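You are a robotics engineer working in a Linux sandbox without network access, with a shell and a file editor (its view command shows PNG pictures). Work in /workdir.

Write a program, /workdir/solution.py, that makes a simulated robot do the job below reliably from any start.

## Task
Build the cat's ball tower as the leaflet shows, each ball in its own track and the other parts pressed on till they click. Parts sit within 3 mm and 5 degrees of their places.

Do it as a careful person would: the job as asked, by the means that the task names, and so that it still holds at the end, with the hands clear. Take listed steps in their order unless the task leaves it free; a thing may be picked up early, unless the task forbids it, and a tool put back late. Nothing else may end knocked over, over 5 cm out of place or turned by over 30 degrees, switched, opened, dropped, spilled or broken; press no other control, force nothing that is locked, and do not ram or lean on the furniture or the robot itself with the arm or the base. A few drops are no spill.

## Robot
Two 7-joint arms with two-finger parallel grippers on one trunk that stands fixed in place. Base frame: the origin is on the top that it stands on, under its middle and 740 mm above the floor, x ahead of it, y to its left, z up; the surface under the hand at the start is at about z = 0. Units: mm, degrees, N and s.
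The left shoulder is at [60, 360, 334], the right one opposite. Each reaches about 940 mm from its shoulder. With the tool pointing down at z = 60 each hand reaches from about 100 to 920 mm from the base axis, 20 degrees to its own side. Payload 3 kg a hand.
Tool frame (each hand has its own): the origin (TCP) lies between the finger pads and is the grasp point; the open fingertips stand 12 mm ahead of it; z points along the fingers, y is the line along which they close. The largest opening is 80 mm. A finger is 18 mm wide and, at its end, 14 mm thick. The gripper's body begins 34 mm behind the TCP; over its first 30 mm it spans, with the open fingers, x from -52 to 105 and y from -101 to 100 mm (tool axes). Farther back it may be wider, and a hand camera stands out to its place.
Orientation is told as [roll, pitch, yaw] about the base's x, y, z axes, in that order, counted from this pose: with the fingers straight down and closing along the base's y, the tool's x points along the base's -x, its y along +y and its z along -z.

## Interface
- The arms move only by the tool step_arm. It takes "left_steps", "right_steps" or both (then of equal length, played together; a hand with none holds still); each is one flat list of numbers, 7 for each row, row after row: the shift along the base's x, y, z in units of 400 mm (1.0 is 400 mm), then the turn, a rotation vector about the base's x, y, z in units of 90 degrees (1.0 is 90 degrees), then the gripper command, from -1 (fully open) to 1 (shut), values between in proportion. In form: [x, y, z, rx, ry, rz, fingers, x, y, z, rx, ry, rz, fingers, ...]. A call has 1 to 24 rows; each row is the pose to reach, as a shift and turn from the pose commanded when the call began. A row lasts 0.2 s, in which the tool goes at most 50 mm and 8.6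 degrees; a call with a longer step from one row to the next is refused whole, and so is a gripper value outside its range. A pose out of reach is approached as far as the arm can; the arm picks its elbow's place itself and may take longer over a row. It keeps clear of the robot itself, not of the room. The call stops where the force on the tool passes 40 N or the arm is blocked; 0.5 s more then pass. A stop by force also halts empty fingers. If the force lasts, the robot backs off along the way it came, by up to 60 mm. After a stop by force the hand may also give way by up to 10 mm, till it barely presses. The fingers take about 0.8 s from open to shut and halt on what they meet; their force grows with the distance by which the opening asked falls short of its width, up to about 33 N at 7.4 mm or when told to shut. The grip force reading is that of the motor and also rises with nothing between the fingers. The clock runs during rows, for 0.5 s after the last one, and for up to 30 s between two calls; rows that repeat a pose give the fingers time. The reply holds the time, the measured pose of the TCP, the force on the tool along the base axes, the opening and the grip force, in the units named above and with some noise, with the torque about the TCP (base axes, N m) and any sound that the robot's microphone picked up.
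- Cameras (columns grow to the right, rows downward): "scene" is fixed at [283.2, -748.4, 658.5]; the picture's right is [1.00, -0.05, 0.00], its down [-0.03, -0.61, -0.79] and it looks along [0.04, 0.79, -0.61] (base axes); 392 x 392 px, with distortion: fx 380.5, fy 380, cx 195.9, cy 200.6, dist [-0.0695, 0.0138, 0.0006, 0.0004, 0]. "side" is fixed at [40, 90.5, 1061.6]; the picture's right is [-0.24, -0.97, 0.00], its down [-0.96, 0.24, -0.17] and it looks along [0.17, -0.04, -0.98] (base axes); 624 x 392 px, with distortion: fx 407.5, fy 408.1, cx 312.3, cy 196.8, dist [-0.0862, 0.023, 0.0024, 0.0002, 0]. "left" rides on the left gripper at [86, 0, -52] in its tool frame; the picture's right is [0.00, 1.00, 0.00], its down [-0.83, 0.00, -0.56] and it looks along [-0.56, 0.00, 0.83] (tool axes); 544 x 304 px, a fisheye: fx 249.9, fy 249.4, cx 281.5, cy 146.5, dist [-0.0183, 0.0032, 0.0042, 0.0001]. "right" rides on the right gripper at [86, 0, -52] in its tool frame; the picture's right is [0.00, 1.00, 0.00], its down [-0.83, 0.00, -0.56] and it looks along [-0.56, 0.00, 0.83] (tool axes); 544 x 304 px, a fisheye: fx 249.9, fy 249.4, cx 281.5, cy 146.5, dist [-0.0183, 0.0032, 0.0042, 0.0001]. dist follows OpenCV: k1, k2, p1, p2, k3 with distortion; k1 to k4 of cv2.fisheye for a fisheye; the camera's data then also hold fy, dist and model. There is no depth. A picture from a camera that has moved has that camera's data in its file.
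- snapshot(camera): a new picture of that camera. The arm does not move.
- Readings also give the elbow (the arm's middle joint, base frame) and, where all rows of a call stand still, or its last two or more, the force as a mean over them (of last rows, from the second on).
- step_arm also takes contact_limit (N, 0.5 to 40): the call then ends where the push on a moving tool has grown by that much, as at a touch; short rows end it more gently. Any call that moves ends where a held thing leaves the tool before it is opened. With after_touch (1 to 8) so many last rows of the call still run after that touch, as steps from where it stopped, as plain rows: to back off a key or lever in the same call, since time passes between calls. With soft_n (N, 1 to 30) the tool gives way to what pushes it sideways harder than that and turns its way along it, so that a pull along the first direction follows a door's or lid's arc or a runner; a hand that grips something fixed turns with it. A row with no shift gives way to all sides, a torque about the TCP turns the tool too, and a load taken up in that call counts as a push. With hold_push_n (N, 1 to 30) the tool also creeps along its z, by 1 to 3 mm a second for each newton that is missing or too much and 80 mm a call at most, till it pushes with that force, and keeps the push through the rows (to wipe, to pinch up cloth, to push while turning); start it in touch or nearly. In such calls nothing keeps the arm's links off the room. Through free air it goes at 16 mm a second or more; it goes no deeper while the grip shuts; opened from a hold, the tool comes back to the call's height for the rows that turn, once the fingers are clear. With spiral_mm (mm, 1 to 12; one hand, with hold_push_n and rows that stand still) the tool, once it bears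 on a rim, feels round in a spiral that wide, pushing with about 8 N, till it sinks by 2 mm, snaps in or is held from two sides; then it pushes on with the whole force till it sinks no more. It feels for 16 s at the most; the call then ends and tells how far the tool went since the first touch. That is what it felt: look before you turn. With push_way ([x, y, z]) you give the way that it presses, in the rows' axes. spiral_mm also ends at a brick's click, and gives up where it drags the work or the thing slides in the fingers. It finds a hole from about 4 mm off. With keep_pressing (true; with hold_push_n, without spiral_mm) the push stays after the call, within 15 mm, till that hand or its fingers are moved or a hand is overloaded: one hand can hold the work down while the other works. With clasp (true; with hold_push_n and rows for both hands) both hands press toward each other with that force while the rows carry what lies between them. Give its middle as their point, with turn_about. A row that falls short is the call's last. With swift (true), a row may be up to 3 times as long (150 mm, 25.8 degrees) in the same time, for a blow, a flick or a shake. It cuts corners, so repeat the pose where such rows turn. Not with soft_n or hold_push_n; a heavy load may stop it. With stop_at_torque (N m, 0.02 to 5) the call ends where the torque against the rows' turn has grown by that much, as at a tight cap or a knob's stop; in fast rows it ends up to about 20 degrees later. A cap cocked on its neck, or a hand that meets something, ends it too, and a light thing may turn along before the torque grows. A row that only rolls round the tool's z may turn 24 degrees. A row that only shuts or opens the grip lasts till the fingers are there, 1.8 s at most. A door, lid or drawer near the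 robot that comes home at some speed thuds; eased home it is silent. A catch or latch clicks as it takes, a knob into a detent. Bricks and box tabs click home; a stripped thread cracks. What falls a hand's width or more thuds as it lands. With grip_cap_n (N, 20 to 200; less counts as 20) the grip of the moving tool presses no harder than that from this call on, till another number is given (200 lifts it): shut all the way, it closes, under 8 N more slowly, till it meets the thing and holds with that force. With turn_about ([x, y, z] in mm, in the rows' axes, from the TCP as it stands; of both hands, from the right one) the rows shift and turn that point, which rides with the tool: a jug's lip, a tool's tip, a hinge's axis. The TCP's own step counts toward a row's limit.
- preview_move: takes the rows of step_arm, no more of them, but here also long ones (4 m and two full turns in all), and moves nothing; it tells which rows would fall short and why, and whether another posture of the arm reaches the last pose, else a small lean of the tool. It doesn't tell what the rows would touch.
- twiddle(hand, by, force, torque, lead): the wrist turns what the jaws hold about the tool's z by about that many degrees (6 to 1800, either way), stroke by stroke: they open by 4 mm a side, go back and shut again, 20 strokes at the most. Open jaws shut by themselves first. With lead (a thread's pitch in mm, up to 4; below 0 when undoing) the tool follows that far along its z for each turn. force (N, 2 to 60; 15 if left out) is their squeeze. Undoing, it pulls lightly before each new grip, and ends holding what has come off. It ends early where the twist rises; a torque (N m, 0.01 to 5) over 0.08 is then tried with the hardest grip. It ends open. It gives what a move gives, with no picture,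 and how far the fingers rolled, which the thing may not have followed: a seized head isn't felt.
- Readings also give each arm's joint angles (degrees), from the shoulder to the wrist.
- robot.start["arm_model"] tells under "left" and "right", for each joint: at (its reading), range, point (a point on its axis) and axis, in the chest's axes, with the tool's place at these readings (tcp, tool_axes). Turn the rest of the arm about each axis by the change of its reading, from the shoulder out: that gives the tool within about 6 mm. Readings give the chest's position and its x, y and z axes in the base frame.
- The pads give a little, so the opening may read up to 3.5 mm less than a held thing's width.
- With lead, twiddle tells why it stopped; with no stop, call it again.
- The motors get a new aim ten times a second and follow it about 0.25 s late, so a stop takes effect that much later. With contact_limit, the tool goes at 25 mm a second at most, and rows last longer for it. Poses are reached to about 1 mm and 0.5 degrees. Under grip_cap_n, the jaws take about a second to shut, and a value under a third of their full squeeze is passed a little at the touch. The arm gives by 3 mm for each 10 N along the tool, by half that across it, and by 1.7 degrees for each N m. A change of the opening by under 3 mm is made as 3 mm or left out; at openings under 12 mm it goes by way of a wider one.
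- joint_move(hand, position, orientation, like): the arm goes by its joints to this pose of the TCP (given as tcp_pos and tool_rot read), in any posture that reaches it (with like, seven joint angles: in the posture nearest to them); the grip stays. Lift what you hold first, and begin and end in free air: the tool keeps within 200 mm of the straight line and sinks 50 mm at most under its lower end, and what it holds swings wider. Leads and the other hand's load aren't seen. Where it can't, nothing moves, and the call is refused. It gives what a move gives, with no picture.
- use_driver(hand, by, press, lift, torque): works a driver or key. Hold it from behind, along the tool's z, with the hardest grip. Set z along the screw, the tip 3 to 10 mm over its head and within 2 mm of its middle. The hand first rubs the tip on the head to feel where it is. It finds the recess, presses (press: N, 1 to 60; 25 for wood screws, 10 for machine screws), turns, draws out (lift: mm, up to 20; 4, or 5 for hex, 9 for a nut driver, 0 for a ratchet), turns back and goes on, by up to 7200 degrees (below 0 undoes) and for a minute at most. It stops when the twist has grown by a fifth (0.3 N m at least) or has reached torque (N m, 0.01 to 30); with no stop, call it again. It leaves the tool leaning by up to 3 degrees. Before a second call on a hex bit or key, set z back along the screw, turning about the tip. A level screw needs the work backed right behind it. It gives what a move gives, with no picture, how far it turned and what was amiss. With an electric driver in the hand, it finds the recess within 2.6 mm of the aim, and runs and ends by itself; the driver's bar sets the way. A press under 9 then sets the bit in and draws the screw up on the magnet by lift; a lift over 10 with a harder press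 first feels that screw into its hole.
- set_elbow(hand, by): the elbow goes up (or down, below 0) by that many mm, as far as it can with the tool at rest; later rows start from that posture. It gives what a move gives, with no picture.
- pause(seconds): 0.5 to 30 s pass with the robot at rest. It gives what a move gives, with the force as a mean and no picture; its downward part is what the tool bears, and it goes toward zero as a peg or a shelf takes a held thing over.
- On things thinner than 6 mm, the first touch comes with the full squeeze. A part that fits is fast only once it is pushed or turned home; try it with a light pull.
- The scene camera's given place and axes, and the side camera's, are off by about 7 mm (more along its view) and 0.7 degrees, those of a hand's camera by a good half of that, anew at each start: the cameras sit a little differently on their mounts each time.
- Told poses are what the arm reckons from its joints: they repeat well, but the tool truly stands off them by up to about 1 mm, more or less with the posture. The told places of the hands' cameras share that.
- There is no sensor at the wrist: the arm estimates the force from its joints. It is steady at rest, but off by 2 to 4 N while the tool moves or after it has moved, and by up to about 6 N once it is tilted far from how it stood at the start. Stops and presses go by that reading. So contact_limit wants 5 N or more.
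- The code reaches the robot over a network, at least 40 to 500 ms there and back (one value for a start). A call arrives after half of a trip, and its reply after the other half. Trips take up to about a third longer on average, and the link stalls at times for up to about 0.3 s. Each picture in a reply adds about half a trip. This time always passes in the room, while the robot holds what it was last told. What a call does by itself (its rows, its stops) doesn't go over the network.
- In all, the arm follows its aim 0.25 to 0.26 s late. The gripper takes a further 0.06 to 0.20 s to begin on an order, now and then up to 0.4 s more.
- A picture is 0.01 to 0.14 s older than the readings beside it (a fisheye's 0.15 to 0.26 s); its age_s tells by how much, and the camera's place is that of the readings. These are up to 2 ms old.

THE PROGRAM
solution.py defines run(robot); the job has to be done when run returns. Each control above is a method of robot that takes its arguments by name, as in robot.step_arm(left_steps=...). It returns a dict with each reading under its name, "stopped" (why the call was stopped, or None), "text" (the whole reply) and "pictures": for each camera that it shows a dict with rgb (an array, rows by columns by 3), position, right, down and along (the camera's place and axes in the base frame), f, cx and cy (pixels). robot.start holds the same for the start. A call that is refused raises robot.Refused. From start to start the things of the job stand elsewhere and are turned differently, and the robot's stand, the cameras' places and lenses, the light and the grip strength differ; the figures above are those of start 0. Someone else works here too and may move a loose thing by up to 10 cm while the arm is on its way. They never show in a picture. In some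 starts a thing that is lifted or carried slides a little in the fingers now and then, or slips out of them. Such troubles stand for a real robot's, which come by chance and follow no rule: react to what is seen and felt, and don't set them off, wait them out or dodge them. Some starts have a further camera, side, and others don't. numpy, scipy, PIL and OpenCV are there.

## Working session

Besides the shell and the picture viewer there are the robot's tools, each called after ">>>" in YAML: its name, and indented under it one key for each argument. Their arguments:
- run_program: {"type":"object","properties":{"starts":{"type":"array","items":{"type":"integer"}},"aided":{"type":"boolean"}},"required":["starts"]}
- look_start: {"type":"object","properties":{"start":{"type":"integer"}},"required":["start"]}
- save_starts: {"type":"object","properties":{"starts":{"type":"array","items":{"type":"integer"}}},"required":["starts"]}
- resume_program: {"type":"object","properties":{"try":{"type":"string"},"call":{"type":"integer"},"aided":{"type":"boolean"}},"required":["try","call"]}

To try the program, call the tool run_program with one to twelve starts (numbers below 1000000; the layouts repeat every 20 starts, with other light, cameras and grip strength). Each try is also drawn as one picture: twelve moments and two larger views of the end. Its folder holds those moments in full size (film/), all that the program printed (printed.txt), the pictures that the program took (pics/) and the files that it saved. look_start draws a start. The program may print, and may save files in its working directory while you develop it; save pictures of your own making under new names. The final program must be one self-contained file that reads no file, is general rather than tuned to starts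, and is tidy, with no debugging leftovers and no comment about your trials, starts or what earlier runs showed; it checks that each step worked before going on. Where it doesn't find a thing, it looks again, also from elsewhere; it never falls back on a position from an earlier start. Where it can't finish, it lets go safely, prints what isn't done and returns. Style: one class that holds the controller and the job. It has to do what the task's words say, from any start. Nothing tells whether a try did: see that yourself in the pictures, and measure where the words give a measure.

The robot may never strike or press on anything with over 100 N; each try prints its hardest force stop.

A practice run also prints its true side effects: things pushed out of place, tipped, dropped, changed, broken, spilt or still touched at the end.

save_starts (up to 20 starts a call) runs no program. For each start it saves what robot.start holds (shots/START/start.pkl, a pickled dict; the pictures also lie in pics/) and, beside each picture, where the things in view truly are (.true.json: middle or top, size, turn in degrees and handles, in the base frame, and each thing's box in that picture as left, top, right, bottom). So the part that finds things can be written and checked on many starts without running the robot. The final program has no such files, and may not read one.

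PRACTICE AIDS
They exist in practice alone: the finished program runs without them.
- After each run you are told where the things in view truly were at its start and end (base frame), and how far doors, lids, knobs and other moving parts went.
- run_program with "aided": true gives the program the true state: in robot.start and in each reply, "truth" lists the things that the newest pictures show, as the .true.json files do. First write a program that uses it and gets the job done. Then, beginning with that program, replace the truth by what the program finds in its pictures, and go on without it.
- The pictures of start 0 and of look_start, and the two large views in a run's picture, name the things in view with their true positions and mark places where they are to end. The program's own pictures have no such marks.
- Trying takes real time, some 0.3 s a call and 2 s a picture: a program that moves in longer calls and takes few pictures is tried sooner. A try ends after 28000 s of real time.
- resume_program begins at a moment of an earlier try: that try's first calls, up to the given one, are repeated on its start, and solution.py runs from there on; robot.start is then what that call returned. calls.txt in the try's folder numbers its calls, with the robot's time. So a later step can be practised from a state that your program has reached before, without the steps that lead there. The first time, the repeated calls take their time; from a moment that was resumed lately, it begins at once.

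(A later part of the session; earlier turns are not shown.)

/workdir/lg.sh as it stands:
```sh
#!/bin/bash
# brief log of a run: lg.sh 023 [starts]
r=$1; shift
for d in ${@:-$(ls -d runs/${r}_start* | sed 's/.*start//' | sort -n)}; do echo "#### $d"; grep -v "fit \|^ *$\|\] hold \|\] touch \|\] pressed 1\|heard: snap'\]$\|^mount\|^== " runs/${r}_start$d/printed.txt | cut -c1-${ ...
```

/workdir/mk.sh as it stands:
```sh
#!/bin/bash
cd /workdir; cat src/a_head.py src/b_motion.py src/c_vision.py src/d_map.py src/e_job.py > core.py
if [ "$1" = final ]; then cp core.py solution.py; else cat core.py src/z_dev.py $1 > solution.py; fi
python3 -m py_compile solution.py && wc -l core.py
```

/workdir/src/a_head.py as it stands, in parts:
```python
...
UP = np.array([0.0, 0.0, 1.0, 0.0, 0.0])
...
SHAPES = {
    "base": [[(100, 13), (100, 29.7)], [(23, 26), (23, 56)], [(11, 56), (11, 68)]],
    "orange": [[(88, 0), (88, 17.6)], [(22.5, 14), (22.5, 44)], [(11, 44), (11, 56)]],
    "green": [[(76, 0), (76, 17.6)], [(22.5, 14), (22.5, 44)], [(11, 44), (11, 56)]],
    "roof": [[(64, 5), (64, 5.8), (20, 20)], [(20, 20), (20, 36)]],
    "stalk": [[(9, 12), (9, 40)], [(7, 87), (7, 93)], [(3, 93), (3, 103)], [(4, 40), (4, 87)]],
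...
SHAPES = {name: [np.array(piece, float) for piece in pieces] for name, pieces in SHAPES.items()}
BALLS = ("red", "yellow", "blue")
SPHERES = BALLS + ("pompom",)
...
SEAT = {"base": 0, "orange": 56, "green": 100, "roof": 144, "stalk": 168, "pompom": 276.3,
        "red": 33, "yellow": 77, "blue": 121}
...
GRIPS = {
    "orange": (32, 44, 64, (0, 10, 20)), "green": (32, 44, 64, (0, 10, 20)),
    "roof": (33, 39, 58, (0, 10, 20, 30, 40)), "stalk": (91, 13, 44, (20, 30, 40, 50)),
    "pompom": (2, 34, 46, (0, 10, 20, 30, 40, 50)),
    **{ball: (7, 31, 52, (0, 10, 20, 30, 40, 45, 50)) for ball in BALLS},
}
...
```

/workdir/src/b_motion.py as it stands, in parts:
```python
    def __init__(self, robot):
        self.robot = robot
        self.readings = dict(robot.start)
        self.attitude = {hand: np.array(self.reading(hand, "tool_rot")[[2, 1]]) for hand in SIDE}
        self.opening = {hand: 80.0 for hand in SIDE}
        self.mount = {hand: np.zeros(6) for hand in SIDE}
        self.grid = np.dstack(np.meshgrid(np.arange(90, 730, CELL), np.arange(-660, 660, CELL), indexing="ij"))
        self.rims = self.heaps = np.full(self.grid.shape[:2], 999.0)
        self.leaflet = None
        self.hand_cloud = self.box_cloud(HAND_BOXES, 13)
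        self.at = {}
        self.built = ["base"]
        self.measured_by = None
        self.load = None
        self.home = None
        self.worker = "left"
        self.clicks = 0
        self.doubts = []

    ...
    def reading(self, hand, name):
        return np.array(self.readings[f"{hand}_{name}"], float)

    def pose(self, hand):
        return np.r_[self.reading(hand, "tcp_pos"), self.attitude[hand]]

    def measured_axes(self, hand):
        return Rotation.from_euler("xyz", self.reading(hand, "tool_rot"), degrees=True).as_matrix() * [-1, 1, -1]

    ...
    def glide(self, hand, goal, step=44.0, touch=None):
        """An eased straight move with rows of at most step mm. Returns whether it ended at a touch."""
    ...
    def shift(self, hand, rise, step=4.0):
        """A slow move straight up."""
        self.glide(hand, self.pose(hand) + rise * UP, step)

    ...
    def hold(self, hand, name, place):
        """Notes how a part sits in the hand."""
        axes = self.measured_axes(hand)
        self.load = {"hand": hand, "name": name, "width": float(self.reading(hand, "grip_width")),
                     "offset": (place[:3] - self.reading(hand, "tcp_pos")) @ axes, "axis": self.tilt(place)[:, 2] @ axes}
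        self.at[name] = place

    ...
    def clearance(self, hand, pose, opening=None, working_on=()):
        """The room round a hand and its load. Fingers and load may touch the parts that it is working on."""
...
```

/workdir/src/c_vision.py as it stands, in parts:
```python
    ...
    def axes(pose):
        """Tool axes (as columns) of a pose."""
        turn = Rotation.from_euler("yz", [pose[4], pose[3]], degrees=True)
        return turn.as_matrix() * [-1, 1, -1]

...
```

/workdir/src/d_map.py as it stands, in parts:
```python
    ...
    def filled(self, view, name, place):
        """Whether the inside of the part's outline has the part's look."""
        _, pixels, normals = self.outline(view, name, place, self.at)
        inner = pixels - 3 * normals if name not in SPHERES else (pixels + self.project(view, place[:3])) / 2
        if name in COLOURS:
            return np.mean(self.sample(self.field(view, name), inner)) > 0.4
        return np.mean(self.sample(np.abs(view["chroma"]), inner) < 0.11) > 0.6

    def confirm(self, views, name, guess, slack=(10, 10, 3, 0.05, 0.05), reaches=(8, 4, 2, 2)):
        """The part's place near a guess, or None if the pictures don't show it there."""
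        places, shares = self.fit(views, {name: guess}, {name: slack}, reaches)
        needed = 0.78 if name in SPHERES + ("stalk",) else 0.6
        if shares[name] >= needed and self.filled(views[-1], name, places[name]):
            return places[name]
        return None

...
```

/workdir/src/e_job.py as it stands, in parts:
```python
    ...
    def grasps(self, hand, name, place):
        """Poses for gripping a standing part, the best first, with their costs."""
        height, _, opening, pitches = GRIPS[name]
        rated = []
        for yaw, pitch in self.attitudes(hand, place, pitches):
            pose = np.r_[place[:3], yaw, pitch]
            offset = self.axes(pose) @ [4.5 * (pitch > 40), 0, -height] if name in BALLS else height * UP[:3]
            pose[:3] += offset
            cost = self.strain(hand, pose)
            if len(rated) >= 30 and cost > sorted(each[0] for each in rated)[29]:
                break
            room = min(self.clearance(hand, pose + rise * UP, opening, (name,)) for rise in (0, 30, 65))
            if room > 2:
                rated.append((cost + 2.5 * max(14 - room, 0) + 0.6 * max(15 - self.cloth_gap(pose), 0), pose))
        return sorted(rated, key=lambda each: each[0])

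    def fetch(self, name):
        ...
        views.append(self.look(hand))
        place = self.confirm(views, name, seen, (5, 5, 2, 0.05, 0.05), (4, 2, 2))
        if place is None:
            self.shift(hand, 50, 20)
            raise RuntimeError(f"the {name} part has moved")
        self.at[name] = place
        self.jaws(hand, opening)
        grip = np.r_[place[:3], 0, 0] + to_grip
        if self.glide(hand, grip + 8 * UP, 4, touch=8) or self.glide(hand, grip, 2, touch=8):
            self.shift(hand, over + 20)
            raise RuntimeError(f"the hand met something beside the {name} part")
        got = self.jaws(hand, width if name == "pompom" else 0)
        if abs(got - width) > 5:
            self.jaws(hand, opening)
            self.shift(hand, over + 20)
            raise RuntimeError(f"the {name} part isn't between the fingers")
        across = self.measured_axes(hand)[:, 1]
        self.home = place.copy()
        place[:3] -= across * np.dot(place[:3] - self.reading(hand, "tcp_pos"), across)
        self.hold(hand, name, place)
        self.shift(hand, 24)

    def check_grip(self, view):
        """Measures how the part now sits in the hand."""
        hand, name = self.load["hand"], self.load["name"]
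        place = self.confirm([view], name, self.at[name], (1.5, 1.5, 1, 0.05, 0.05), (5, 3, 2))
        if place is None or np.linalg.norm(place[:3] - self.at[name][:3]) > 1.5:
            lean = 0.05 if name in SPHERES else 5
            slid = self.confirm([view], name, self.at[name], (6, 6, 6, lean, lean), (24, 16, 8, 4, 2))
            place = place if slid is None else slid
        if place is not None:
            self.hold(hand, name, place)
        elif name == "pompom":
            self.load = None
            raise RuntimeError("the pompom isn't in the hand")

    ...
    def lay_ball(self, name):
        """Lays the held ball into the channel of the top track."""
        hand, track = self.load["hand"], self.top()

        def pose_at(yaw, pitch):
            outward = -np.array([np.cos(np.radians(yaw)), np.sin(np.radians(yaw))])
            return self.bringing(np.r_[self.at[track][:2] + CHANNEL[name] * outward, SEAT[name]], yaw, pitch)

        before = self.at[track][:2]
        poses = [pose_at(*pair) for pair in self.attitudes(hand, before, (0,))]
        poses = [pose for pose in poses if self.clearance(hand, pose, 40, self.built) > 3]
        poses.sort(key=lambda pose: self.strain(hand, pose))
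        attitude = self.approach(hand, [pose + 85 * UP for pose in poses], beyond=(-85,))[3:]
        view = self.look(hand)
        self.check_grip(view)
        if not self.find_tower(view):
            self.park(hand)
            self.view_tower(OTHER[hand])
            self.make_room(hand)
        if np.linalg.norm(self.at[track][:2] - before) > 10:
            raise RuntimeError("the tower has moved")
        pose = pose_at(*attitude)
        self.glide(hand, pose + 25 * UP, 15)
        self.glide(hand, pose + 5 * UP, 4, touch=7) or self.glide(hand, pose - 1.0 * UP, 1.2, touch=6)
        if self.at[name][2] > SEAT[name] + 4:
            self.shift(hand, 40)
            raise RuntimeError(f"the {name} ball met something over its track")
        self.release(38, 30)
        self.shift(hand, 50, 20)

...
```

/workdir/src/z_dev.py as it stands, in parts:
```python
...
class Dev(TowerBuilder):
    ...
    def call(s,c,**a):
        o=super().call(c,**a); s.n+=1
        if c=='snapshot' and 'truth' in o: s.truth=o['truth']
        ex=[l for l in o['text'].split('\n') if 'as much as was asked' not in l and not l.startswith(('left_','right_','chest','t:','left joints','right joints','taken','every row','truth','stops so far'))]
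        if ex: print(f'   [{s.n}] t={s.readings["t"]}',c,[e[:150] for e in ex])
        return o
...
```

View /workdir/v/a.png

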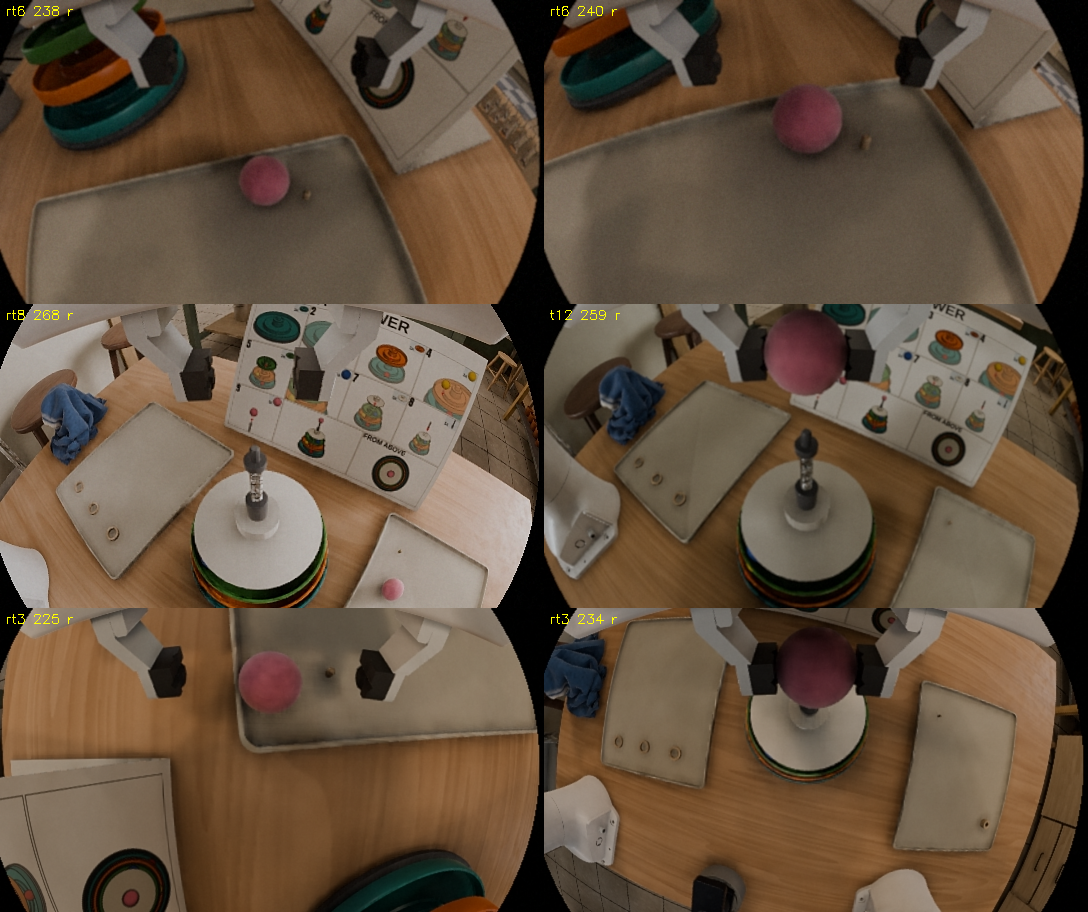

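```bash
cd /workdir && python3 - <<'EOF'
import glob,re,numpy as np
for f in sorted(glob.glob('runs/02[13]_start*/printed.txt')):
    L=open(f).read().split('\n'); last={}
    for i,l in enumerate(L):
        m=re.match(r'\s*\[(\d+)\] hold (\w+) off \[(.*?)\] axis \[(.*?)\] w (\S+)',l)
        if m:
            n=m[2]; off=np.array(m[3].split(),float); ax=np.array(m[4].split(),float)
            if 'fit '+n not in L[i-1] or ' r2 ' in L[i-1] or ' l2 ' in L[i-1]: last[n]=(off,ax); continue
            d=off-last[n][0]
            if np.linalg.norm(d)>1.8: print(f.split('/')[1],m[1],n,d.round(1),'ax',(ax-last[n][1]).round(2),'|',L[i-1].split('] ')[-2][-30:],L[i-1][-8:])
EOF
```

```text
021_start1 39 red [ 0.6  0.4 -3.8] ax [-0.33  0.   -0.06] | 1.00 err [ 0.96  0.3  -0.34  tilt 20
021_start2 158 blue [ 0.2  0.6 -3.3] ax [-0.5   0.01 -0.13] | 0.93 err [-0.02  0.41 -0.61  tilt 30
021_start2 212 stalk [-1.9  0.2  0.5] ax [0.02 0.   0.01] | 0.97 err [-0.87 -0.23  0.62 ] tilt 0
021_start4 199 stalk [-0.8 -1.1 -1.9] ax [0.02 0.01 0.02] | 1.00 err [1.18 0.32 1.26 ] tilt 1
023_start10 207 stalk [-3.9  0.2  2.2] ax [ 0.01 -0.    0.01] | 0.86 err [ 0.48  0.08 -0.52 ] tilt 0
023_start11 62 orange [0.7 0.3 1.9] ax [0.03 0.   0.  ] | 0.65 err [-0.63  0.44 -1.71 ] tilt 0
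023_start11 151 blue [1.3 0.2 4.1] ax [-0.71 -0.   -0.29] | 0.90 err [-0.67  0.02  0.64  tilt 45
023_start12 165 blue [ 1.7  1.1 -1.7] ax [-0.77  0.   -0.36] | 0.89 err [0.82 0.2  0.23  tilt 51
023_start3 206 stalk [ 0.   0.6 -1.7] ax [ 0.02 -0.01  0.01] | 0.98 err [ 0.15 -0.05  0.45 ] tilt 0
023_start3 234 pompom [-3.5  0.   3.1] ax [0. 0. 0.] | 0.96 err [ 0.53 -0.53 -1.06  tilt 17
023_start6 39 red [0.2 0.4 4.5] ax [-0.5  -0.   -0.14] | 0.98 err [ 0.81  0.67 -0.39  tilt 30
023_start6 300 pompom [-2.8 -0.2  1.4] ax [-0.  0.  0.] | 0.84 err [ 2.4   0.41 -0.51 ] tilt 2
023_start8 239 stalk [ 0.8 -0.8 -2.3] ax [0.03 0.01 0.01] | 0.92 err [-0.46 -0.56  2.23 ] tilt 0
```

```bash
cd /workdir && cat > ed.py <<'EOF'
def sub(path, old, new):
    path='src/'+path+'.py' if '/' not in path else path
    s=open(path).read(); assert s.count(old)==1,(path,old,s.count(old)); open(path,'w').write(s.replace(old,new))
EOF
python3 - <<'EOF'
from ed import sub
sub('a_head','"orange": (32, 44, 64, (0, 10, 20)), "green": (32, 44, 64, (0, 10, 20)),','"orange": (34, 44, 64, (0, 10)), "green": (34, 44, 64, (0, 10)),')
sub('a_head','"pompom": (2, 34, 46,','"pompom": (7, 34, 48,')
sub('e_job','if name in BALLS else height * UP[:3]\n','if name in SPHERES else height * UP[:3]\n')
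sub('e_job','''        height, _, opening, pitches = GRIPS[name]''','''        height, width, opening, pitches = GRIPS[name]''')
sub('e_job','''            room = min(self.clearance(hand, pose + rise * UP, opening, (name,)) for rise in (0, 30, 65))
''','''            room = min(self.clearance(hand, pose + rise * UP, gap, (name,))
                       for rise, gap in ((0, width), (0, opening), (30, opening), (65, opening)))
''')
sub('e_job','''        if self.glide(hand, grip + 8 * UP, 4, touch=8) or self.glide(hand, grip, 2, touch=8):
            self.shift(hand, over + 20)
            raise RuntimeError(f"the hand met something beside the {name} part")
''','''        if self.glide(hand, grip + 8 * UP, 4, touch=8) or self.glide(hand, grip, 2, touch=8):
            if self.pose(hand)[2] > grip[2] + 1.5:
                self.avoid_fingertips(hand)
                self.shift(hand, over + 20)
                raise RuntimeError(f"the hand met something beside the {name} part")
            self.shift(hand, 1.5)
''')
sub('e_job','''    def check_grip(self, view):''','''    def avoid_fingertips(self, hand):
        """Marks where the fingertips stand as taken."""
        for side in (-1, 1):
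            tip = self.reading(hand, "tcp_pos") + self.measured_axes(hand) @ [0, side * (self.opening[hand] / 2 + 7), 12]
            self.snags.append(tip)

    def check_grip(self, view):''')
sub('b_motion','''        self.doubts = []''','''        self.snags = []
        self.doubts = []''')
sub('e_job','''            if room > 2:
                rated.append((cost''','''            cost += sum(25 for snag in self.snags if abs((snag - pose[:3]) @ self.axes(pose)[:, 0]) < 16)
            if room > 2:
                rated.append((cost''')
sub('e_job','''        self.home = place.copy()
''','''        self.home, self.snags = place.copy(), []
''')
sub('e_job','''        place = self.confirm([view], name, self.at[name], (1.5, 1.5, 1, 0.05, 0.05), (5, 3, 2))
        if place is None or np.linalg.norm(place[:3] - self.at[name][:3]) > 1.5:
            lean = 0.05 if name in SPHERES else 5
            slid = self.confirm([view], name, self.at[name], (6, 6, 6, lean, lean), (24, 16, 8, 4, 2))
            place = place if slid is None else slid
        if place is not None:
            self.hold(hand, name, place)
        elif name == "pompom":
''','''        place = self.confirm([view], name, self.at[name], (1.5, 1.5, 1, 0.05, 0.05), (5, 3, 2), 0.6)
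        if place is None or np.linalg.norm(place[:3] - self.at[name][:3]) > 1.5:
            lean = 0.05 if name in SPHERES else 5
            slid = self.confirm([view], name, self.at[name], (6, 6, 6, lean, lean), (24, 16, 8, 4, 2), 0.6)
            place = place if slid is None else slid
        if place is not None:
            self.hold(hand, name, place)
        elif name == "pompom" and not self.filled(view, name, self.at[name]):
''')
sub('d_map','''reaches=(8, 4, 2, 2)):
        """The part's place near''','''reaches=(8, 4, 2, 2), needed=None):
        """The part's place near''')
sub('d_map','''        needed = 0.78 if name in SPHERES + ("stalk",) else 0.6
''','''        needed = needed or (0.78 if name in SPHERES + ("stalk",) else 0.6)
''')
sub('e_job','''        pose = pose_at(*attitude)
        self.glide(hand, pose + 25 * UP, 15)
        self.glide(hand, pose + 5 * UP, 4, touch=7) or self.glide(hand, pose - 1.0 * UP, 1.2, touch=6)
        if self.at[name][2] > SEAT[name] + 4:
''','''        pose = pose_at(*attitude)
        pose[2] = max(pose[2], SEAT[track] + SHAPES[track][0][-1, 1] + 13)
        self.glide(hand, pose + 25 * UP, 15)
        self.glide(hand, pose + 5 * UP, 4, touch=7) or self.glide(hand, pose, 1.2, touch=6)
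        if self.pose(hand)[2] > pose[2] + 3:
''')
EOF
./mk.sh
```

```text
1092 core.py
```

>>> run_program:
  starts: [13,14,15,16,17,18,19,3]
  aided: true

```text
start 13: the program ran to its end; ended at 429 s after 286 calls; force stops 0; side effects: none; picture: runs/024_start13/film.png
truly, at the start (base frame, mm): cat tower base middle [315.0, -35.0, 34.0], turned -72.0 degrees; track ball middle [289.0, 268.0, 22.0], turned -88.0 degrees; track ball middle [291.0, 193.0, 22.0], turned -88.0 degrees; track ball middle [287.0, 343.0, 22.0], turned -88.0 degrees; middle ball track middle [444.0, 282.0, 32.0], turned -88.0 degrees; upper ball track middle [453.0, -421.0, 32.0], turned -97.0 degrees; tower roof middle [317.0, -315.0, 22.0], turned -97.0 degrees; spring stalk middle [286.0, -446.0, 58.0], turned -97.0 degrees; felt pompom middle [498.0, 76.0, 17.0], turned 108.0 degrees; cat tower leaflet middle [692.0, -37.0, 133.0], turned -90.0 degrees; first cat tower tray middle [394.0, 261.0, 6.0], turned -88.0 degrees; blue t-shirt middle [399.0, 505.0, 39.0], its own corners (two of the hem, then the upper outer ends) [[403.0, 428.0, 7.0], [372.0, 511.0, 2.0], [499.0, 525.0, 1.0], [327.0, 449.0, 3.0]], the middle of its top edge [474.0, 566.0, 7.0], 15% lying open; second cat tower tray middle [390.0, -373.0, 9.0], turned -97.0 degrees
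truly, at the end (base frame, mm): cat tower base middle [315.0, -34.0, 34.0], turned -72.0 degrees; track ball middle [250.0, 4.0, 33.0], turned -119.0 degrees; track ball middle [259.0, -2.0, 77.0], turned -104.0 degrees; track ball middle [268.0, -8.0, 121.0], turned -77.0 degrees; middle ball track middle [315.0, -34.0, 84.0], turned -119.0 degrees; upper ball track middle [315.0, -34.0, 128.0], turned -67.0 degrees; tower roof middle [315.0, -34.0, 162.0], turned -68.0 degrees; spring stalk middle [315.0, -34.0, 220.0], turned -52.0 degrees; felt pompom middle [315.0, -34.0, 277.0], turned 122.0 degrees; blue t-shirt middle [399.0, 505.0, 39.0], its own corners (two of the hem, then the upper outer ends) [[403.0, 428.0, 7.0], [372.0, 511.0, 2.0], [499.0, 525.0, 1.0], [327.0, 449.0, 3.0]], the middle of its top edge [474.0, 566.0, 7.0], 15% lying open; second cat tower tray middle [390.0, -373.0, 9.0], turned -97.0 degrees; first cat tower tray middle [394.0, 261.0, 6.0], turned -88.0 degrees

start 14: the program ran to its end; ended at 484 s after 282 calls; force stops 0; side effects: none; picture: runs/024_start14/film.png
truly, at the start (base frame, mm): cat tower base middle [315.0, -90.0, 34.0], turned -7.0 degrees; track ball middle [230.0, 227.0, 22.0], turned -90.0 degrees; track ball middle [229.0, 152.0, 22.0], turned -90.0 degrees; track ball middle [230.0, 302.0, 22.0], turned -90.0 degrees; middle ball track middle [385.0, 236.0, 32.0], turned -90.0 degrees; upper ball track middle [414.0, -402.0, 32.0], turned -88.0 degrees; tower roof middle [263.0, -320.0, 22.0], turned -88.0 degrees; spring stalk middle [253.0, -453.0, 58.0], turned -88.0 degrees; felt pompom middle [383.0, -249.0, 21.0], turned 151.0 degrees; cat tower leaflet middle [636.0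, -72.0, 133.0], turned -87.0 degrees; first cat tower tray middle [335.0, 216.0, 6.0], turned -90.0 degrees; second cat tower tray middle [344.0, -365.0, 9.0], turned -88.0 degrees
truly, at the end (base frame, mm): cat tower base middle [315.0, -90.0, 34.0], turned -7.0 degrees; track ball middle [246.0, -50.0, 33.0], turned -79.0 degrees; track ball middle [258.0, -58.0, 77.0], turned -90.0 degrees; track ball middle [268.0, -64.0, 121.0], turned -69.0 degrees; middle ball track middle [315.0, -90.0, 84.0], turned -108.0 degrees; upper ball track middle [315.0, -90.0, 128.0], turned -57.0 degrees; tower roof middle [315.0, -90.0, 162.0], turned -58.0 degrees; spring stalk middle [315.0, -90.0, 220.0], turned -43.0 degrees; felt pompom middle [315.0, -90.0, 277.0], turned -164.0 degrees; blue t-shirt middle [349.0, 455.0, 39.0], its own corners (two of the hem, then the upper outer ends) [[353.0, 378.0, 7.0], [322.0, 461.0, 2.0], [449.0, 475.0, 1.0], [277.0, 399.0, 3.0]], the middle of its top edge [424.0, 516.0, 7.0], 15% lying open; second cat tower tray middle [344.0, -365.0, 9.0], turned -88.0 degrees; first cat tower tray middle [335.0, 217.0, 6.0], turned -90.0 degrees

start 15: the program ran to its end; ended at 465 s after 258 calls; force stops 0; side effects: none; picture: runs/024_start15/film.png
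truly, at the start (base frame, mm): cat tower base middle [376.0, -15.0, 34.0], turned -98.0 degrees; track ball middle [281.0, 271.0, 22.0], turned -83.0 degrees; track ball middle [290.0, 196.0, 22.0], turned -83.0 degrees; track ball middle [273.0, 345.0, 22.0], turned -83.0 degrees; middle ball track middle [434.0, 299.0, 32.0], turned -83.0 degrees; upper ball track middle [463.0, -332.0, 32.0], turned -89.0 degrees; tower roof middle [315.0, -245.0, 22.0], turned -89.0 degrees; spring stalk middle [301.0, -379.0, 58.0], turned -89.0 degrees; felt pompom middle [431.0, -193.0, 21.0], turned 12.0 degrees; cat tower leaflet middle [688.0, -67.0, 133.0], turned -89.0 degrees; second cat tower tray middle [395.0, -293.0, 9.0], turned -89.0 degrees; first cat tower tray middle [387.0, 273.0, 6.0], turned -83.0 degrees
truly, at the end (base frame, mm): cat tower base middle [377.0, -14.0, 34.0], turned -99.0 degrees; track ball middle [308.0, 27.0, 33.0], turned -85.0 degrees; track ball middle [321.0, 19.0, 77.0], turned -99.0 degrees; track ball middle [331.0, 13.0, 121.0], turned -87.0 degrees; middle ball track middle [377.0, -14.0, 84.0], turned -113.0 degrees; upper ball track middle [377.0, -14.0, 128.0], turned -60.0 degrees; tower roof middle [377.0, -14.0, 162.0], turned -76.0 degrees; spring stalk middle [377.0, -14.0, 220.0], turned -53.0 degrees; felt pompom middle [377.0, -14.0, 277.0], turned -33.0 degrees; blue t-shirt middle [399.0, 555.0, 39.0], its own corners (two of the hem, then the upper outer ends) [[403.0, 478.0, 7.0], [372.0, 561.0, 2.0], [499.0, 575.0, 1.0], [327.0, 499.0, 3.0]], the middle of its top edge [474.0, 616.0, 7.0], 15% lying open; second cat tower tray middle [395.0, -293.0, 9.0], turned -89.0 degrees; first cat tower tray middle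 [387.0, 273.0, 6.0], turned -83.0 degrees

start 16: the program ran to its end; ended at 473 s after 263 calls; force stops 0; side effects: none; picture: runs/024_start16/film.png
truly, at the start (base frame, mm): cat tower base middle [365.0, -30.0, 34.0], turned -92.0 degrees; track ball middle [279.0, 270.0, 22.0], turned -90.0 degrees; track ball middle [280.0, 195.0, 22.0], turned -90.0 degrees; track ball middle [279.0, 345.0, 22.0], turned -90.0 degrees; middle ball track middle [434.0, 281.0, 32.0], turned -90.0 degrees; upper ball track middle [461.0, -400.0, 32.0], turned -85.0 degrees; tower roof middle [306.0, -326.0, 22.0], turned -85.0 degrees; spring stalk middle [303.0, -460.0, 58.0], turned -85.0 degrees; felt pompom middle [519.0, -37.0, 17.0], turned -99.0 degrees; first cat tower tray middle [384.0, 261.0, 6.0], turned -90.0 degrees; cat tower leaflet middle [672.0, 32.0, 133.0], turned -94.0 degrees; blue t-shirt middle [399.0, 506.0, 39.0], its own corners (two of the hem, then the upper outer ends) [[403.0, 428.0, 7.0], [372.0, 511.0, 2.0], [498.0, 525.0, 1.0], [327.0, 449.0, 3.0]], the middle of its top edge [474.0, 566.0, 7.0], 15% lying open; second cat tower tray middle [390.0, -366.0, 9.0], turned -85.0 degrees
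truly, at the end (base frame, mm): cat tower base middle [365.0, -30.0, 34.0], turned -92.0 degrees; track ball middle [299.0, 8.0, 33.0], turned -119.0 degrees; track ball middle [309.0, 3.0, 77.0], turned -105.0 degrees; track ball middle [319.0, -2.0, 121.0], turned -79.0 degrees; middle ball track middle [365.0, -30.0, 84.0], turned -120.0 degrees; upper ball track middle [365.0, -30.0, 128.0], turned -55.0 degrees; tower roof middle [365.0, -30.0, 162.0], turned -54.0 degrees; spring stalk middle [365.0, -30.0, 220.0], turned -39.0 degrees; felt pompom middle [519.0, -37.0, 17.0], turned -99.0 degrees; blue t-shirt middle [399.0, 506.0, 39.0], its own corners (two of the hem, then the upper outer ends) [[403.0, 428.0, 7.0], [372.0, 511.0, 2.0], [498.0, 525.0, 1.0], [327.0, 449.0, 3.0]], the middle of its top edge [474.0, 566.0, 7.0], 15% lying open; second cat tower tray middle [390.0, -366.0, 9.0], turned -85.0 degrees; first cat tower tray middle [384.0, 261.0, 6.0], turned -90.0 degrees

start 17: the program ran to its end; ended at 390 s after 255 calls; force stops 0; side effects: none; picture: runs/024_start17/film.png
truly, at the start (base frame, mm): cat tower base middle [288.0, -42.0, 34.0], turned -62.0 degrees; track ball middle [250.0, 262.0, 22.0], turned -90.0 degrees; track ball middle [250.0, 187.0, 22.0], turned -90.0 degrees; track ball middle [251.0, 337.0, 22.0], turned -90.0 degrees; middle ball track middle [405.0, 271.0, 32.0], turned -90.0 degrees; upper ball track middle [407.0, -384.0, 32.0], turned -92.0 degrees; tower roof middle [262.0, -292.0, 22.0], turned -92.0 degrees; spring stalk middle [243.0, -425.0, 58.0], turned -92.0 degrees; felt pompom middle [489.0, -65.0, 17.0], turned 143.0 degrees; cat tower leaflet middle [634.0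, -9.0, 133.0], turned -88.0 degrees; second cat tower tray middle [341.0, -342.0, 9.0], turned -92.0 degrees; first cat tower tray middle [355.0, 252.0, 6.0], turned -90.0 degrees; blue t-shirt middle [349.0, 506.0, 39.0], its own corners (two of the hem, then the upper outer ends) [[353.0, 428.0, 7.0], [322.0, 511.0, 2.0], [448.0, 525.0, 1.0], [277.0, 449.0, 3.0]], the middle of its top edge [424.0, 566.0, 7.0], 15% lying open
truly, at the end (base frame, mm): cat tower base middle [287.0, -42.0, 34.0], turned -62.0 degrees; track ball middle [218.0, -2.0, 33.0], turned -79.0 degrees; track ball middle [232.0, -9.0, 77.0], turned -106.0 degrees; track ball middle [241.0, -16.0, 121.0], turned -82.0 degrees; middle ball track middle [287.0, -42.0, 84.0], turned -120.0 degrees; upper ball track middle [287.0, -42.0, 128.0], turned -61.0 degrees; tower roof middle [287.0, -42.0, 162.0], turned -77.0 degrees; spring stalk middle [287.0, -42.0, 220.0], turned -47.0 degrees; felt pompom middle [287.0, -42.0, 277.0], turned 158.0 degrees; blue t-shirt middle [349.0, 506.0, 39.0], its own corners (two of the hem, then the upper outer ends) [[353.0, 428.0, 7.0], [322.0, 511.0, 2.0], [448.0, 525.0, 1.0], [277.0, 449.0, 3.0]], the middle of its top edge [424.0, 566.0, 7.0], 15% lying open; second cat tower tray middle [341.0, -342.0, 9.0], turned -92.0 degrees; first cat tower tray middle [355.0, 252.0, 6.0], turned -90.0 degrees

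start 18: the program ran to its end; ended at 422 s after 265 calls; force stops 0; side effects: none; picture: runs/024_start18/film.png
truly, at the start (base frame, mm): cat tower base middle [316.0, -16.0, 34.0], turned -90.0 degrees; track ball middle [233.0, 253.0, 22.0], turned -90.0 degrees; track ball middle [233.0, 178.0, 22.0], turned -90.0 degrees; track ball middle [233.0, 328.0, 22.0], turned -90.0 degrees; middle ball track middle [388.0, 263.0, 32.0], turned -90.0 degrees; upper ball track middle [410.0, -374.0, 32.0], turned -91.0 degrees; tower roof middle [264.0, -283.0, 22.0], turned -91.0 degrees; spring stalk middle [246.0, -416.0, 58.0], turned -91.0 degrees; felt pompom middle [476.0, -183.0, 17.0], turned -101.0 degrees; cat tower leaflet middle [635.0, -80.0, 133.0], turned -91.0 degrees; first cat tower tray middle [338.0, 243.0, 6.0], turned -90.0 degrees; second cat tower tray middle [343.0, -333.0, 9.0], turned -91.0 degrees; blue t-shirt middle [349.0, 505.0, 39.0], its own corners (two of the hem, then the upper outer ends) [[353.0, 428.0, 7.0], [322.0, 511.0, 2.0], [449.0, 525.0, 1.0], [277.0, 449.0, 3.0]], the middle of its top edge [424.0, 566.0, 7.0], 15% lying open
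truly, at the end (base frame, mm): cat tower base middle [314.0, -18.0, 34.0], turned -89.0 degrees; track ball middle [251.0, 25.0, 33.0], turned -65.0 degrees; track ball middle [259.0, 16.0, 77.0], turned -89.0 degrees; track ball middle [269.0, 8.0, 121.0], turned -96.0 degrees; middle ball track middle [314.0, -18.0, 84.0], turned -105.0 degrees; upper ball track middle [314.0, -18.0, 128.0], turned -60.0 degrees; tower roof middle [314.0, -18.0, 162.0], turned -76.0 degrees; spring stalk middle [314.0, -18.0, 220.0], turned -46.0 degrees; felt pompom middle [314.0, -18.0, 277.0], turned -86.0 degrees; blue t-shirt middle [349.0, 505.0, 39.0], its own corners (two of the hem, then the upper outer ends) [[353.0, 428.0, 7.0], [322.0, 511.0, 2.0], [449.0, 525.0, 1.0], [277.0, 449.0, 3.0]], the middle of its top edge [424.0, 566.0, 7.0], 15% lying open; second cat tower tray middle [343.0, -333.0, 9.0], turned -91.0 degrees; first cat tower tray middle [338.0, 243.0, 6.0], turned -90.0 degrees

start 19: the program ran to its end; ended at 483 s after 268 calls; force stops 0; side effects: none; picture: runs/024_start19/film.png
truly, at the start (base frame, mm): cat tower base middle [276.0, -32.0, 34.0], turned -164.0 degrees; track ball middle [255.0, 258.0, 22.0], turned -90.0 degrees; track ball middle [255.0, 183.0, 22.0], turned -90.0 degrees; track ball middle [255.0, 333.0, 22.0], turned -90.0 degrees; middle ball track middle [410.0, 269.0, 32.0], turned -90.0 degrees; upper ball track middle [411.0, -386.0, 32.0], turned -94.0 degrees; tower roof middle [270.0, -287.0, 22.0], turned -94.0 degrees; spring stalk middle [245.0, -419.0, 58.0], turned -94.0 degrees; felt pompom middle [427.0, -243.0, 21.0], turned 99.0 degrees; cat tower leaflet middle [642.0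, -24.0, 133.0], turned -89.0 degrees; second cat tower tray middle [346.0, -341.0, 9.0], turned -94.0 degrees; first cat tower tray middle [360.0, 249.0, 6.0], turned -90.0 degrees
truly, at the end (base frame, mm): cat tower base middle [275.0, -32.0, 34.0], turned -164.0 degrees; track ball middle [207.0, 11.0, 33.0], turned -118.0 degrees; track ball middle [218.0, 1.0, 77.0], turned -90.0 degrees; track ball middle [228.0, -5.0, 121.0], turned -82.0 degrees; middle ball track middle [275.0, -32.0, 84.0], turned -106.0 degrees; upper ball track middle [275.0, -32.0, 128.0], turned -64.0 degrees; tower roof middle [275.0, -32.0, 162.0], turned -78.0 degrees; spring stalk middle [275.0, -32.0, 220.0], turned -49.0 degrees; felt pompom middle [275.0, -32.0, 277.0], turned 53.0 degrees; blue t-shirt middle [349.0, 505.0, 39.0], its own corners (two of the hem, then the upper outer ends) [[353.0, 428.0, 7.0], [322.0, 511.0, 2.0], [449.0, 525.0, 1.0], [277.0, 449.0, 3.0]], the middle of its top edge [424.0, 566.0, 7.0], 15% lying open; second cat tower tray middle [346.0, -341.0, 9.0], turned -94.0 degrees; first cat tower tray middle [360.0, 249.0, 6.0], turned -90.0 degrees

start 3: the program ran to its end; ended at 445 s after 300 calls; force stops 0; side effects: none; picture: runs/024_start3/film.png
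truly, at the start (base frame, mm): cat tower base middle [353.0, -83.0, 34.0], turned 91.0 degrees; track ball middle [235.0, 211.0, 22.0], turned -85.0 degrees; track ball middle [242.0, 136.0, 22.0], turned -85.0 degrees; track ball middle [229.0, 286.0, 22.0], turned -85.0 degrees; middle ball track middle [389.0, 234.0, 32.0], turned -85.0 degrees; upper ball track middle [422.0, -445.0, 32.0], turned -84.0 degrees; tower roof middle [265.0, -373.0, 22.0], turned -84.0 degrees; spring stalk middle [264.0, -507.0, 58.0], turned -84.0 degrees; felt pompom middle [479.0, -304.0, 21.0], turned -104.0 degrees; cat tower leaflet middle [638.0, -49.0, 133.0], turned -90.0 degrees; second cat tower tray middle [350.0, -413.0, 9.0], turned -84.0 degrees; first cat tower tray middle [341.0, 210.0, 6.0], turned -85.0 degrees
truly, at the end (base frame, mm): cat tower base middle [353.0, -82.0, 34.0], turned 91.0 degrees; track ball middle [288.0, -44.0, 33.0], turned -85.0 degrees; track ball middle [298.0, -48.0, 77.0], turned -84.0 degrees; track ball middle [308.0, -52.0, 121.0], turned -71.0 degrees; middle ball track middle [353.0, -82.0, 84.0], turned -99.0 degrees; upper ball track middle [353.0, -82.0, 128.0], turned -69.0 degrees; tower roof middle [353.0, -82.0, 162.0], turned -70.0 degrees; spring stalk middle [353.0, -82.0, 220.0], turned -54.0 degrees; felt pompom middle [528.0, -170.0, 17.0], turned -112.0 degrees; blue t-shirt middle [349.0, 456.0, 39.0], its own corners (two of the hem, then the upper outer ends) [[353.0, 378.0, 7.0], [322.0, 461.0, 2.0], [448.0, 475.0, 1.0], [277.0, 399.0, 3.0]], the middle of its top edge [424.0, 516.0, 7.0], 15% lying open; second cat tower tray middle [346.0, -413.0, 9.0], turned -84.0 degrees; first cat tower tray middle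 [341.0, 211.0, 6.0], turned -85.0 degrees
```

```bash
cd /workdir && N=14 ./lg.sh 024; sed -n '/add pompom/,$p' runs/024_start3/printed.txt | cut -c1-180 | head -24; sed -n '/add pompom/,$p' runs/024_start16/printed.txt | cut -c1-180 | head -8;  grep "^mount" runs/024_start16/printed.txt
```

```text
#### 3
   [244] t=361.1 step_arm ['heard: thud, thud']
adding the pompom part: the pompom part isn't in its place
adding the pompom part: there is no room to grip the pompom part
adding the pompom part: there is no room to grip the pompom part
adding the pompom part: there is no room to grip the pompom part
adding the pompom part: there is no room to grip the pompom part
adding the pompom part: there is no room to grip the pompom part
adding the pompom part: there is no room to grip the pompom part
adding the pompom part: there is no room to grip the pompom part
gave up adding the pompom part
Not on the tower: pompom
#### 13
adding the pompom part: the pompom isn't in the hand
adding the pompom part: the pompom part has moved
   [261] t=390.4 step_arm ['stopped in row 1 (left hand): the held thing left the tool; the commanded pose is now the measured one']
The tower is built.
#### 14
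adding the orange part: the orange part has moved
adding the orange part: the orange part has moved
adding the stalk part: the stalk part has moved
adding the stalk part: the stalk part has moved
The tower is built.
#### 15
   [231] t=415.8 step_arm ['stopped in row 1 (right hand): the held thing left the tool; the commanded pose is now the measured one']
The tower is built.
#### 16
adding the pompom part: there is no room to grip the pompom part
adding the pompom part: there is no room to grip the pompom part
adding the pompom part: there is no room to grip the pompom part
adding the pompom part: there is no room to grip the pompom part
adding the pompom part: there is no room to grip the pompom part
adding the pompom part: there is no room to grip the pompom part
adding the pompom part: there is no room to grip the pompom part
adding the pompom part: there is no room to grip the pompom part
gave up adding the pompom part
Not on the tower: pompom
#### 17
The tower is built.
#### 18
   [1] t=1.8 step_arm ['head pan, tilt: [-0.4, 62.1]']
   [2] t=3.5 step_arm ['head pan, tilt: [-0.4, 62.1]']
   [4] t=6.4 step_arm ['head pan, tilt: [-0.4, 62.1]']
   [7] t=9.1 step_arm ['head pan, tilt: [-0.4, 62.1]']
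   [10] t=18.1 step_arm ['head pan, tilt: [-0.4, 62.1]']
   [12] t=21.4 step_arm ['head pan, tilt: [-0.4, 62.1]']
   [15] t=27.1 step_arm ['head pan, tilt: [-0.4, 62.1]']
   [18] t=32.4 step_arm ['head pan, tilt: [-0.4, 62.1]']
   [20] t=36.4 step_arm ['head pan, tilt: [-0.4, 62.1]']
   [23] t=42.0 step_arm ['head pan, tilt: [-0.4, 62.1]']
   [25] t=50.5 step_arm ['head pan, tilt: [-0.4, 62.1]']
   [27] t=53.4 step_arm ['head pan, tilt: [-0.4, 62.1]']
   [29] t=56.0 step_arm ['head pan, tilt: [-0.4, 62.1]']
   [31] t=57.5 step_arm ['head pan, tilt: [-0.4, 62.1]']
#### 19
adding the orange part: the orange part has moved
adding the orange part: the orange part has moved
The tower is built.
== [223] t=328.4 add pompom
    [227] fit pompom r1 [ 479.26 -304.52   18.1     0.      0.  ] 1.00 err [ 0.26 -0.52 -1.9 ] tilt 0
    [229] fit pompom r2 [ 478.94 -304.23   18.28    0.     -0.  ] 1.00 err [-0.06 -0.23 -1.72] tilt 0
  [233] hold pompom off [-0.58  0.    6.86] axis [ 0.64 -0.   -0.76] w 34.7 pose [ 479.4 -308.2   23.9  -90.    40. ]
    [238] fit pompom r1 [352.44 -83.32 318.92   0.     0.  ] 0.95 err [-0.56 -0.32  1.92] tilt 21
    [238] fit pompom r1 [352.89 -83.31 316.33   0.     0.  ] 0.96 err [-0.11 -0.31 -0.67] tilt 21
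  [238] hold pompom off [-3.41 -0.1  11.34] axis [ 0.64 -0.   -0.76] w 34.1 pose [357.4 -82.  327.2  15.   40.1]
    [238] fit roof r1 [353.88 -83.03 144.01  -0.    -0.  ] 1.00 err [ 0.88 -1.03  0.01] tilt 0
   [244] t=361.1 step_arm ['heard: thud, thud']
    [257] fit roof r1 [353.86 -82.72 143.99  -0.    -0.  ] 1.00 err [ 0.86 -0.72 -0.01] tilt 0
    [263] fit pompom r1 [ 530.15 -171.85   17.66   -0.      0.  ] 0.97 err [ 2.15 -1.85  1.66] tilt 59
adding the pompom part: the pompom part isn't in its place
== [263] t=385.4 add pompom
    [268] fit pompom r1 [ 530.33 -170.84   17.72   -0.      0.  ] 0.97 err [ 2.33 -0.84  1.72] tilt 59
adding the pompom part: there is no room to grip the pompom part
== [268] t=393.7 add pompom
    [273] fit pompom r1 [ 530.25 -171.05   17.77   -0.     -0.  ] 0.88 err [ 2.25 -1.05  1.77] tilt 59
adding the pompom part: there is no room to grip the pompom part
== [273] t=401.9 add pompom
    [278] fit pompom r1 [ 530.45 -170.68   17.74   -0.     -0.  ] 0.97 err [ 2.45 -0.68  1.74] tilt 59
adding the pompom part: there is no room to grip the pompom part
== [278] t=410.0 add pompom
    [283] fit pompom r1 [ 532.12 -168.33   17.62   -0.     -0.  ] 0.97 err [4.12 1.67 1.62] tilt 59
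adding the pompom part: there is no room to grip the pompom part
== [221] t=388.9 add pompom
    [226] fit pompom r1 [518.12 -38.48  17.97  -0.     0.  ] 1.00 err [-0.88 -1.48  1.97] tilt 0
adding the pompom part: there is no room to grip the pompom part
== [226] t=400.2 add pompom
    [231] fit pompom r1 [516.68 -39.2   18.26  -0.    -0.  ] 1.00 err [-2.32 -2.2   2.26] tilt 0
adding the pompom part: there is no room to grip the pompom part
== [231] t=410.2 add pompom
    [236] fit pompom r1 [516.81 -38.69  18.15  -0.     0.  ] 1.00 err [-2.19 -1.69  2.15] tilt 0
mount {'left': array([ 2.67, -0.49,  1.71, -0.29,  0.06, -0.52]), 'right': array([-3.28,  0.69,  4.15, -0.17,  0.56,  0.29])} leaflet (array([ 1.  , -0.07]), array([0.07, 1.  ]), np.float64(570.0), np.float64(80.47643820152287), np.float64(236.0296438791783))
```

```bash
cd /workdir && sed -i "s/'stops so far'))/'stops so far','head pan'))/" src/z_dev.py; for s in 14 19; do sed -n '/add orange/,/hold orange/p' runs/024_start$s/printed.txt | cut -c1-150 | head -14; done;  sed -n '/add stalk/,/hold stalk/p' runs/024_start14/printed.txt | cut -c1-150 | head -14; sed -n '/add pompom/,$p' runs/024_start13/printed.txt | cut -c1-150 | head -12; grep -v "head pan" runs/024_start18/printed.txt | grep -v "fit \|hold\|^ *$" | cut -c1-150 | head -30; ls runs/024_start18/pics | head -12
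```

```text
== [47] t=92.5 add orange
    [51] fit orange l1 [385.62 237.2    2.41  -0.     0.  ] 0.79 err [ 0.62  1.2  -1.59] tilt 0
adding the orange part: the orange part has moved
== [54] t=103.5 add orange
    [58] fit orange l1 [343.   176.43   3.14   0.03   0.01] 0.97 err [-0.    0.43 -0.86] tilt 0
adding the orange part: the orange part has moved
== [58] t=106.6 add orange
    [62] fit orange l1 [343.64 176.67   3.59   0.03   0.02] 0.87 err [ 0.64  0.67 -0.41] tilt 0
    [64] fit orange l2 [343.6  176.76   3.6    0.03  -0.02] 0.85 err [ 0.6   0.76 -0.4 ] tilt 0
  [68] hold orange off [-0.49  0.   34.59] axis [ 0. -0. -1.] w 43.5 pose [343.2 176.7  38.2 -15.    0. ]
== [47] t=95.6 add orange
    [51] fit orange l1 [410.54 269.01   3.59   0.02   0.02] 0.92 err [ 0.54  0.01 -0.41] tilt 0
adding the orange part: the orange part has moved
== [54] t=107.3 add orange
    [58] fit orange l1 [382.58 218.28   1.77   0.01   0.01] 0.95 err [ 1.58  0.28 -2.23] tilt 0
adding the orange part: the orange part has moved
== [58] t=110.5 add orange
    [62] fit orange l1 [381.19 217.76   3.97   0.01   0.03] 0.99 err [ 0.19 -0.24 -0.03] tilt 0
    [64] fit orange l2 [381.4  218.09   3.83  -0.01   0.05] 0.85 err [ 0.4   0.09 -0.17] tilt 0
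  [68] hold orange off [-0.16 -0.   33.67] axis [ 0.    0.01 -1.  ] w 43.5 pose [381.3 218.1  37.5 -15.    0. ]
== [204] t=353.3 add stalk
    [208] fit stalk r1 [ 252.09 -452.99    9.59    0.02    0.  ] 0.93 err [-0.91  0.01  3.09] tilt 0
    [210] fit stalk r2 [ 252.1  -452.96    8.22    0.06    0.01] 0.77 err [-0.9   0.04  1.72] tilt 0
adding the stalk part: the stalk part has moved
== [211] t=365.1 add stalk
    [215] fit stalk r1 [ 250.68 -452.77   12.45   -0.01    0.03] 0.97 err [-2.32  0.23  5.95] tilt 0
    [217] fit stalk r2 [ 250.69 -452.66   11.15   -0.      0.07] 0.77 err [-2.31  0.34  4.65] tilt 0
adding the stalk part: the stalk part has moved
== [218] t=374.1 add stalk
    [222] fit stalk r1 [ 250.33 -452.86   13.99   -0.02    0.05] 1.00 err [-2.67  0.14  7.49] tilt 0
    [224] fit stalk r2 [ 249.33 -452.48   14.37   -0.02    0.11] 0.83 err [-3.67  0.52  7.87] tilt 0
  [228] hold stalk off [-45.32   0.    77.91] axis [ 0.5   0.   -0.87] w 12.6 pose [ 249.  -452.6  104.5  -15.    30. ]
== [223] t=333.3 add pompom
    [229] fit pompom l1 [497.89  76.92  17.53   0.    -0.  ] 1.00 err [-0.11  0.92  1.53] tilt 0
    [231] fit pompom l2 [498.21  76.58  16.28   0.    -0.  ] 0.99 err [0.21 0.58 0.28] tilt 0
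  [235] hold pompom off [0.06 0.   6.82] axis [-0. -0. -1.] w 32.2 pose [498.2  76.5  23.1 -60.    0. ]
adding the pompom part: the pompom isn't in the hand
== [240] t=359.6 add pompom
    [248] fit pompom r1 [498.19  76.15  18.11  -0.     0.  ] 1.00 err [-0.81  0.15  2.11] tilt 0
adding the pompom part: the pompom part has moved
== [248] t=370.9 add pompom
    [254] fit pompom l1 [497.88  76.57  17.13  -0.    -0.  ] 1.00 err [-1.12  0.57  1.13] tilt 0
    [256] fit pompom l2 [498.29  76.53  16.32  -0.     0.  ] 1.00 err [-0.71  0.53  0.32] tilt 0
  [260] hold pompom off [ 0.83 -0.    6.88] axis [ 0.01  0.   -1.  ] w 34.0 pose [498.8  75.8  23.2 -45.    0. ]
mount {'left': array([ 4.77, -0.82, -0.88, -0.25,  0.04, -0.02]), 'right': array([4.43, 1.64, 4.8 , 0.01, 0.47, 0.13])} leaflet (array([ 1.  , -0.02])
== [24] t=42.0 add red
== [47] t=82.6 add orange
adding the orange part: the orange part slipped out of the fingers
== [60] t=102.3 add orange
  [80] touch [316.17 -15.37  56.67  -0.24   0.04] [315.8  -16.1   90.5  -30.    -0.01] [-0.6  0.  -0.1]
  [85] pressed 1 [316.   -15.6   89.2  -30.    -0.01] [-0.6 -1.1  0.8] 43.9
== [90] t=146.7 add yellow
== [112] t=179.9 add green
  [137] touch [316.64 -15.03 102.23  -0.03  -0.08] [316.7  -15.3  136.    30.     0.05] [0.5 0.2 2.8]
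  [141] pressed 1 [315.4  -17.1  136.5   30.     0.05] [ -0.3   0.5 -12.2] 44.0
== [146] t=233.4 add blue
== [170] t=271.9 add roof
  [195] touch [313.94 -17.68 145.25  -0.05   0.08] [314.  -18.  178.6  30.   29.6] [ 3.  -0.2  2.7]
  [199] pressed 1 [314.4 -18.3 177.4  30.   29.6] [ 3.4  0.4 -1.9] 37.8
== [204] t=322.7 add stalk
  [222] touch [314.75 -17.78 168.89  -0.12  -0.4 ] [314.   -17.9  260.8   30.    30.29] [ 1.5 -0.8  3.3]
  [226] pressed 1 [314.4  -18.1  259.5   30.    30.29] [ 3.3 -0.3 -1.4] 12.3
== [231] t=366.2 add pompom
  [259] touch None [314.7 -17.4 307.3  30.    0. ] [ 0.2 -0.1 -0.6]
  [259] pressed 1 [314.7 -17.4 307.3  30.    0. ] [ 0.2 -0.1 -0.6] 0.0
The tower is built.
000_left.json
000_left.png
000_right.json
000_right.png
000_scene.json
000_scene.png
000_side.json
000_side.png
006_left.json
006_left.png
009_right.json
009_right.png
```

```bash
cd /workdir && cat > solution.py <<'EOF'
def run(robot):
    def show(tag,r):
        t=[x for x in r.get('truth',[]) if 'pompom' in x['name']]
        print(tag,r['t'],r['left_tcp_pos'],'w',r['left_grip_width'],'F',r['left_finger_force'],r.get('stopped'),t and (t[0]['centre'],t[0]['tilt']))
    show('start',robot.start)
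    g=1-34/40
    show('close',robot.step_arm(left_steps=[0,0,0,0,0,0,g]))
    show('snap',robot.snapshot(camera='left'))
    for k in range(2): show('stay',robot.step_arm(left_steps=[0,0,0,0,0,0,g]*2))
    for k in range(6):
        show('up',robot.step_arm(left_steps=[0,0,0.015,0,0,0,g,0,0,0.03,0,0,0,g]))
        show('snap',robot.snapshot(camera='left'))
EOF
sed -n '232,241p' runs/024_start13/calls.txt
```

```text
232 346.8 s step_arm
233 349.2 s step_arm
234 350.8 s step_arm
235 352.0 s step_arm
236 354.0 s step_arm
237 354.4 s preview_move
238 356.6 s step_arm
239 359.6 s step_arm
240 359.7 s snapshot
241 360.1 s preview_move
```

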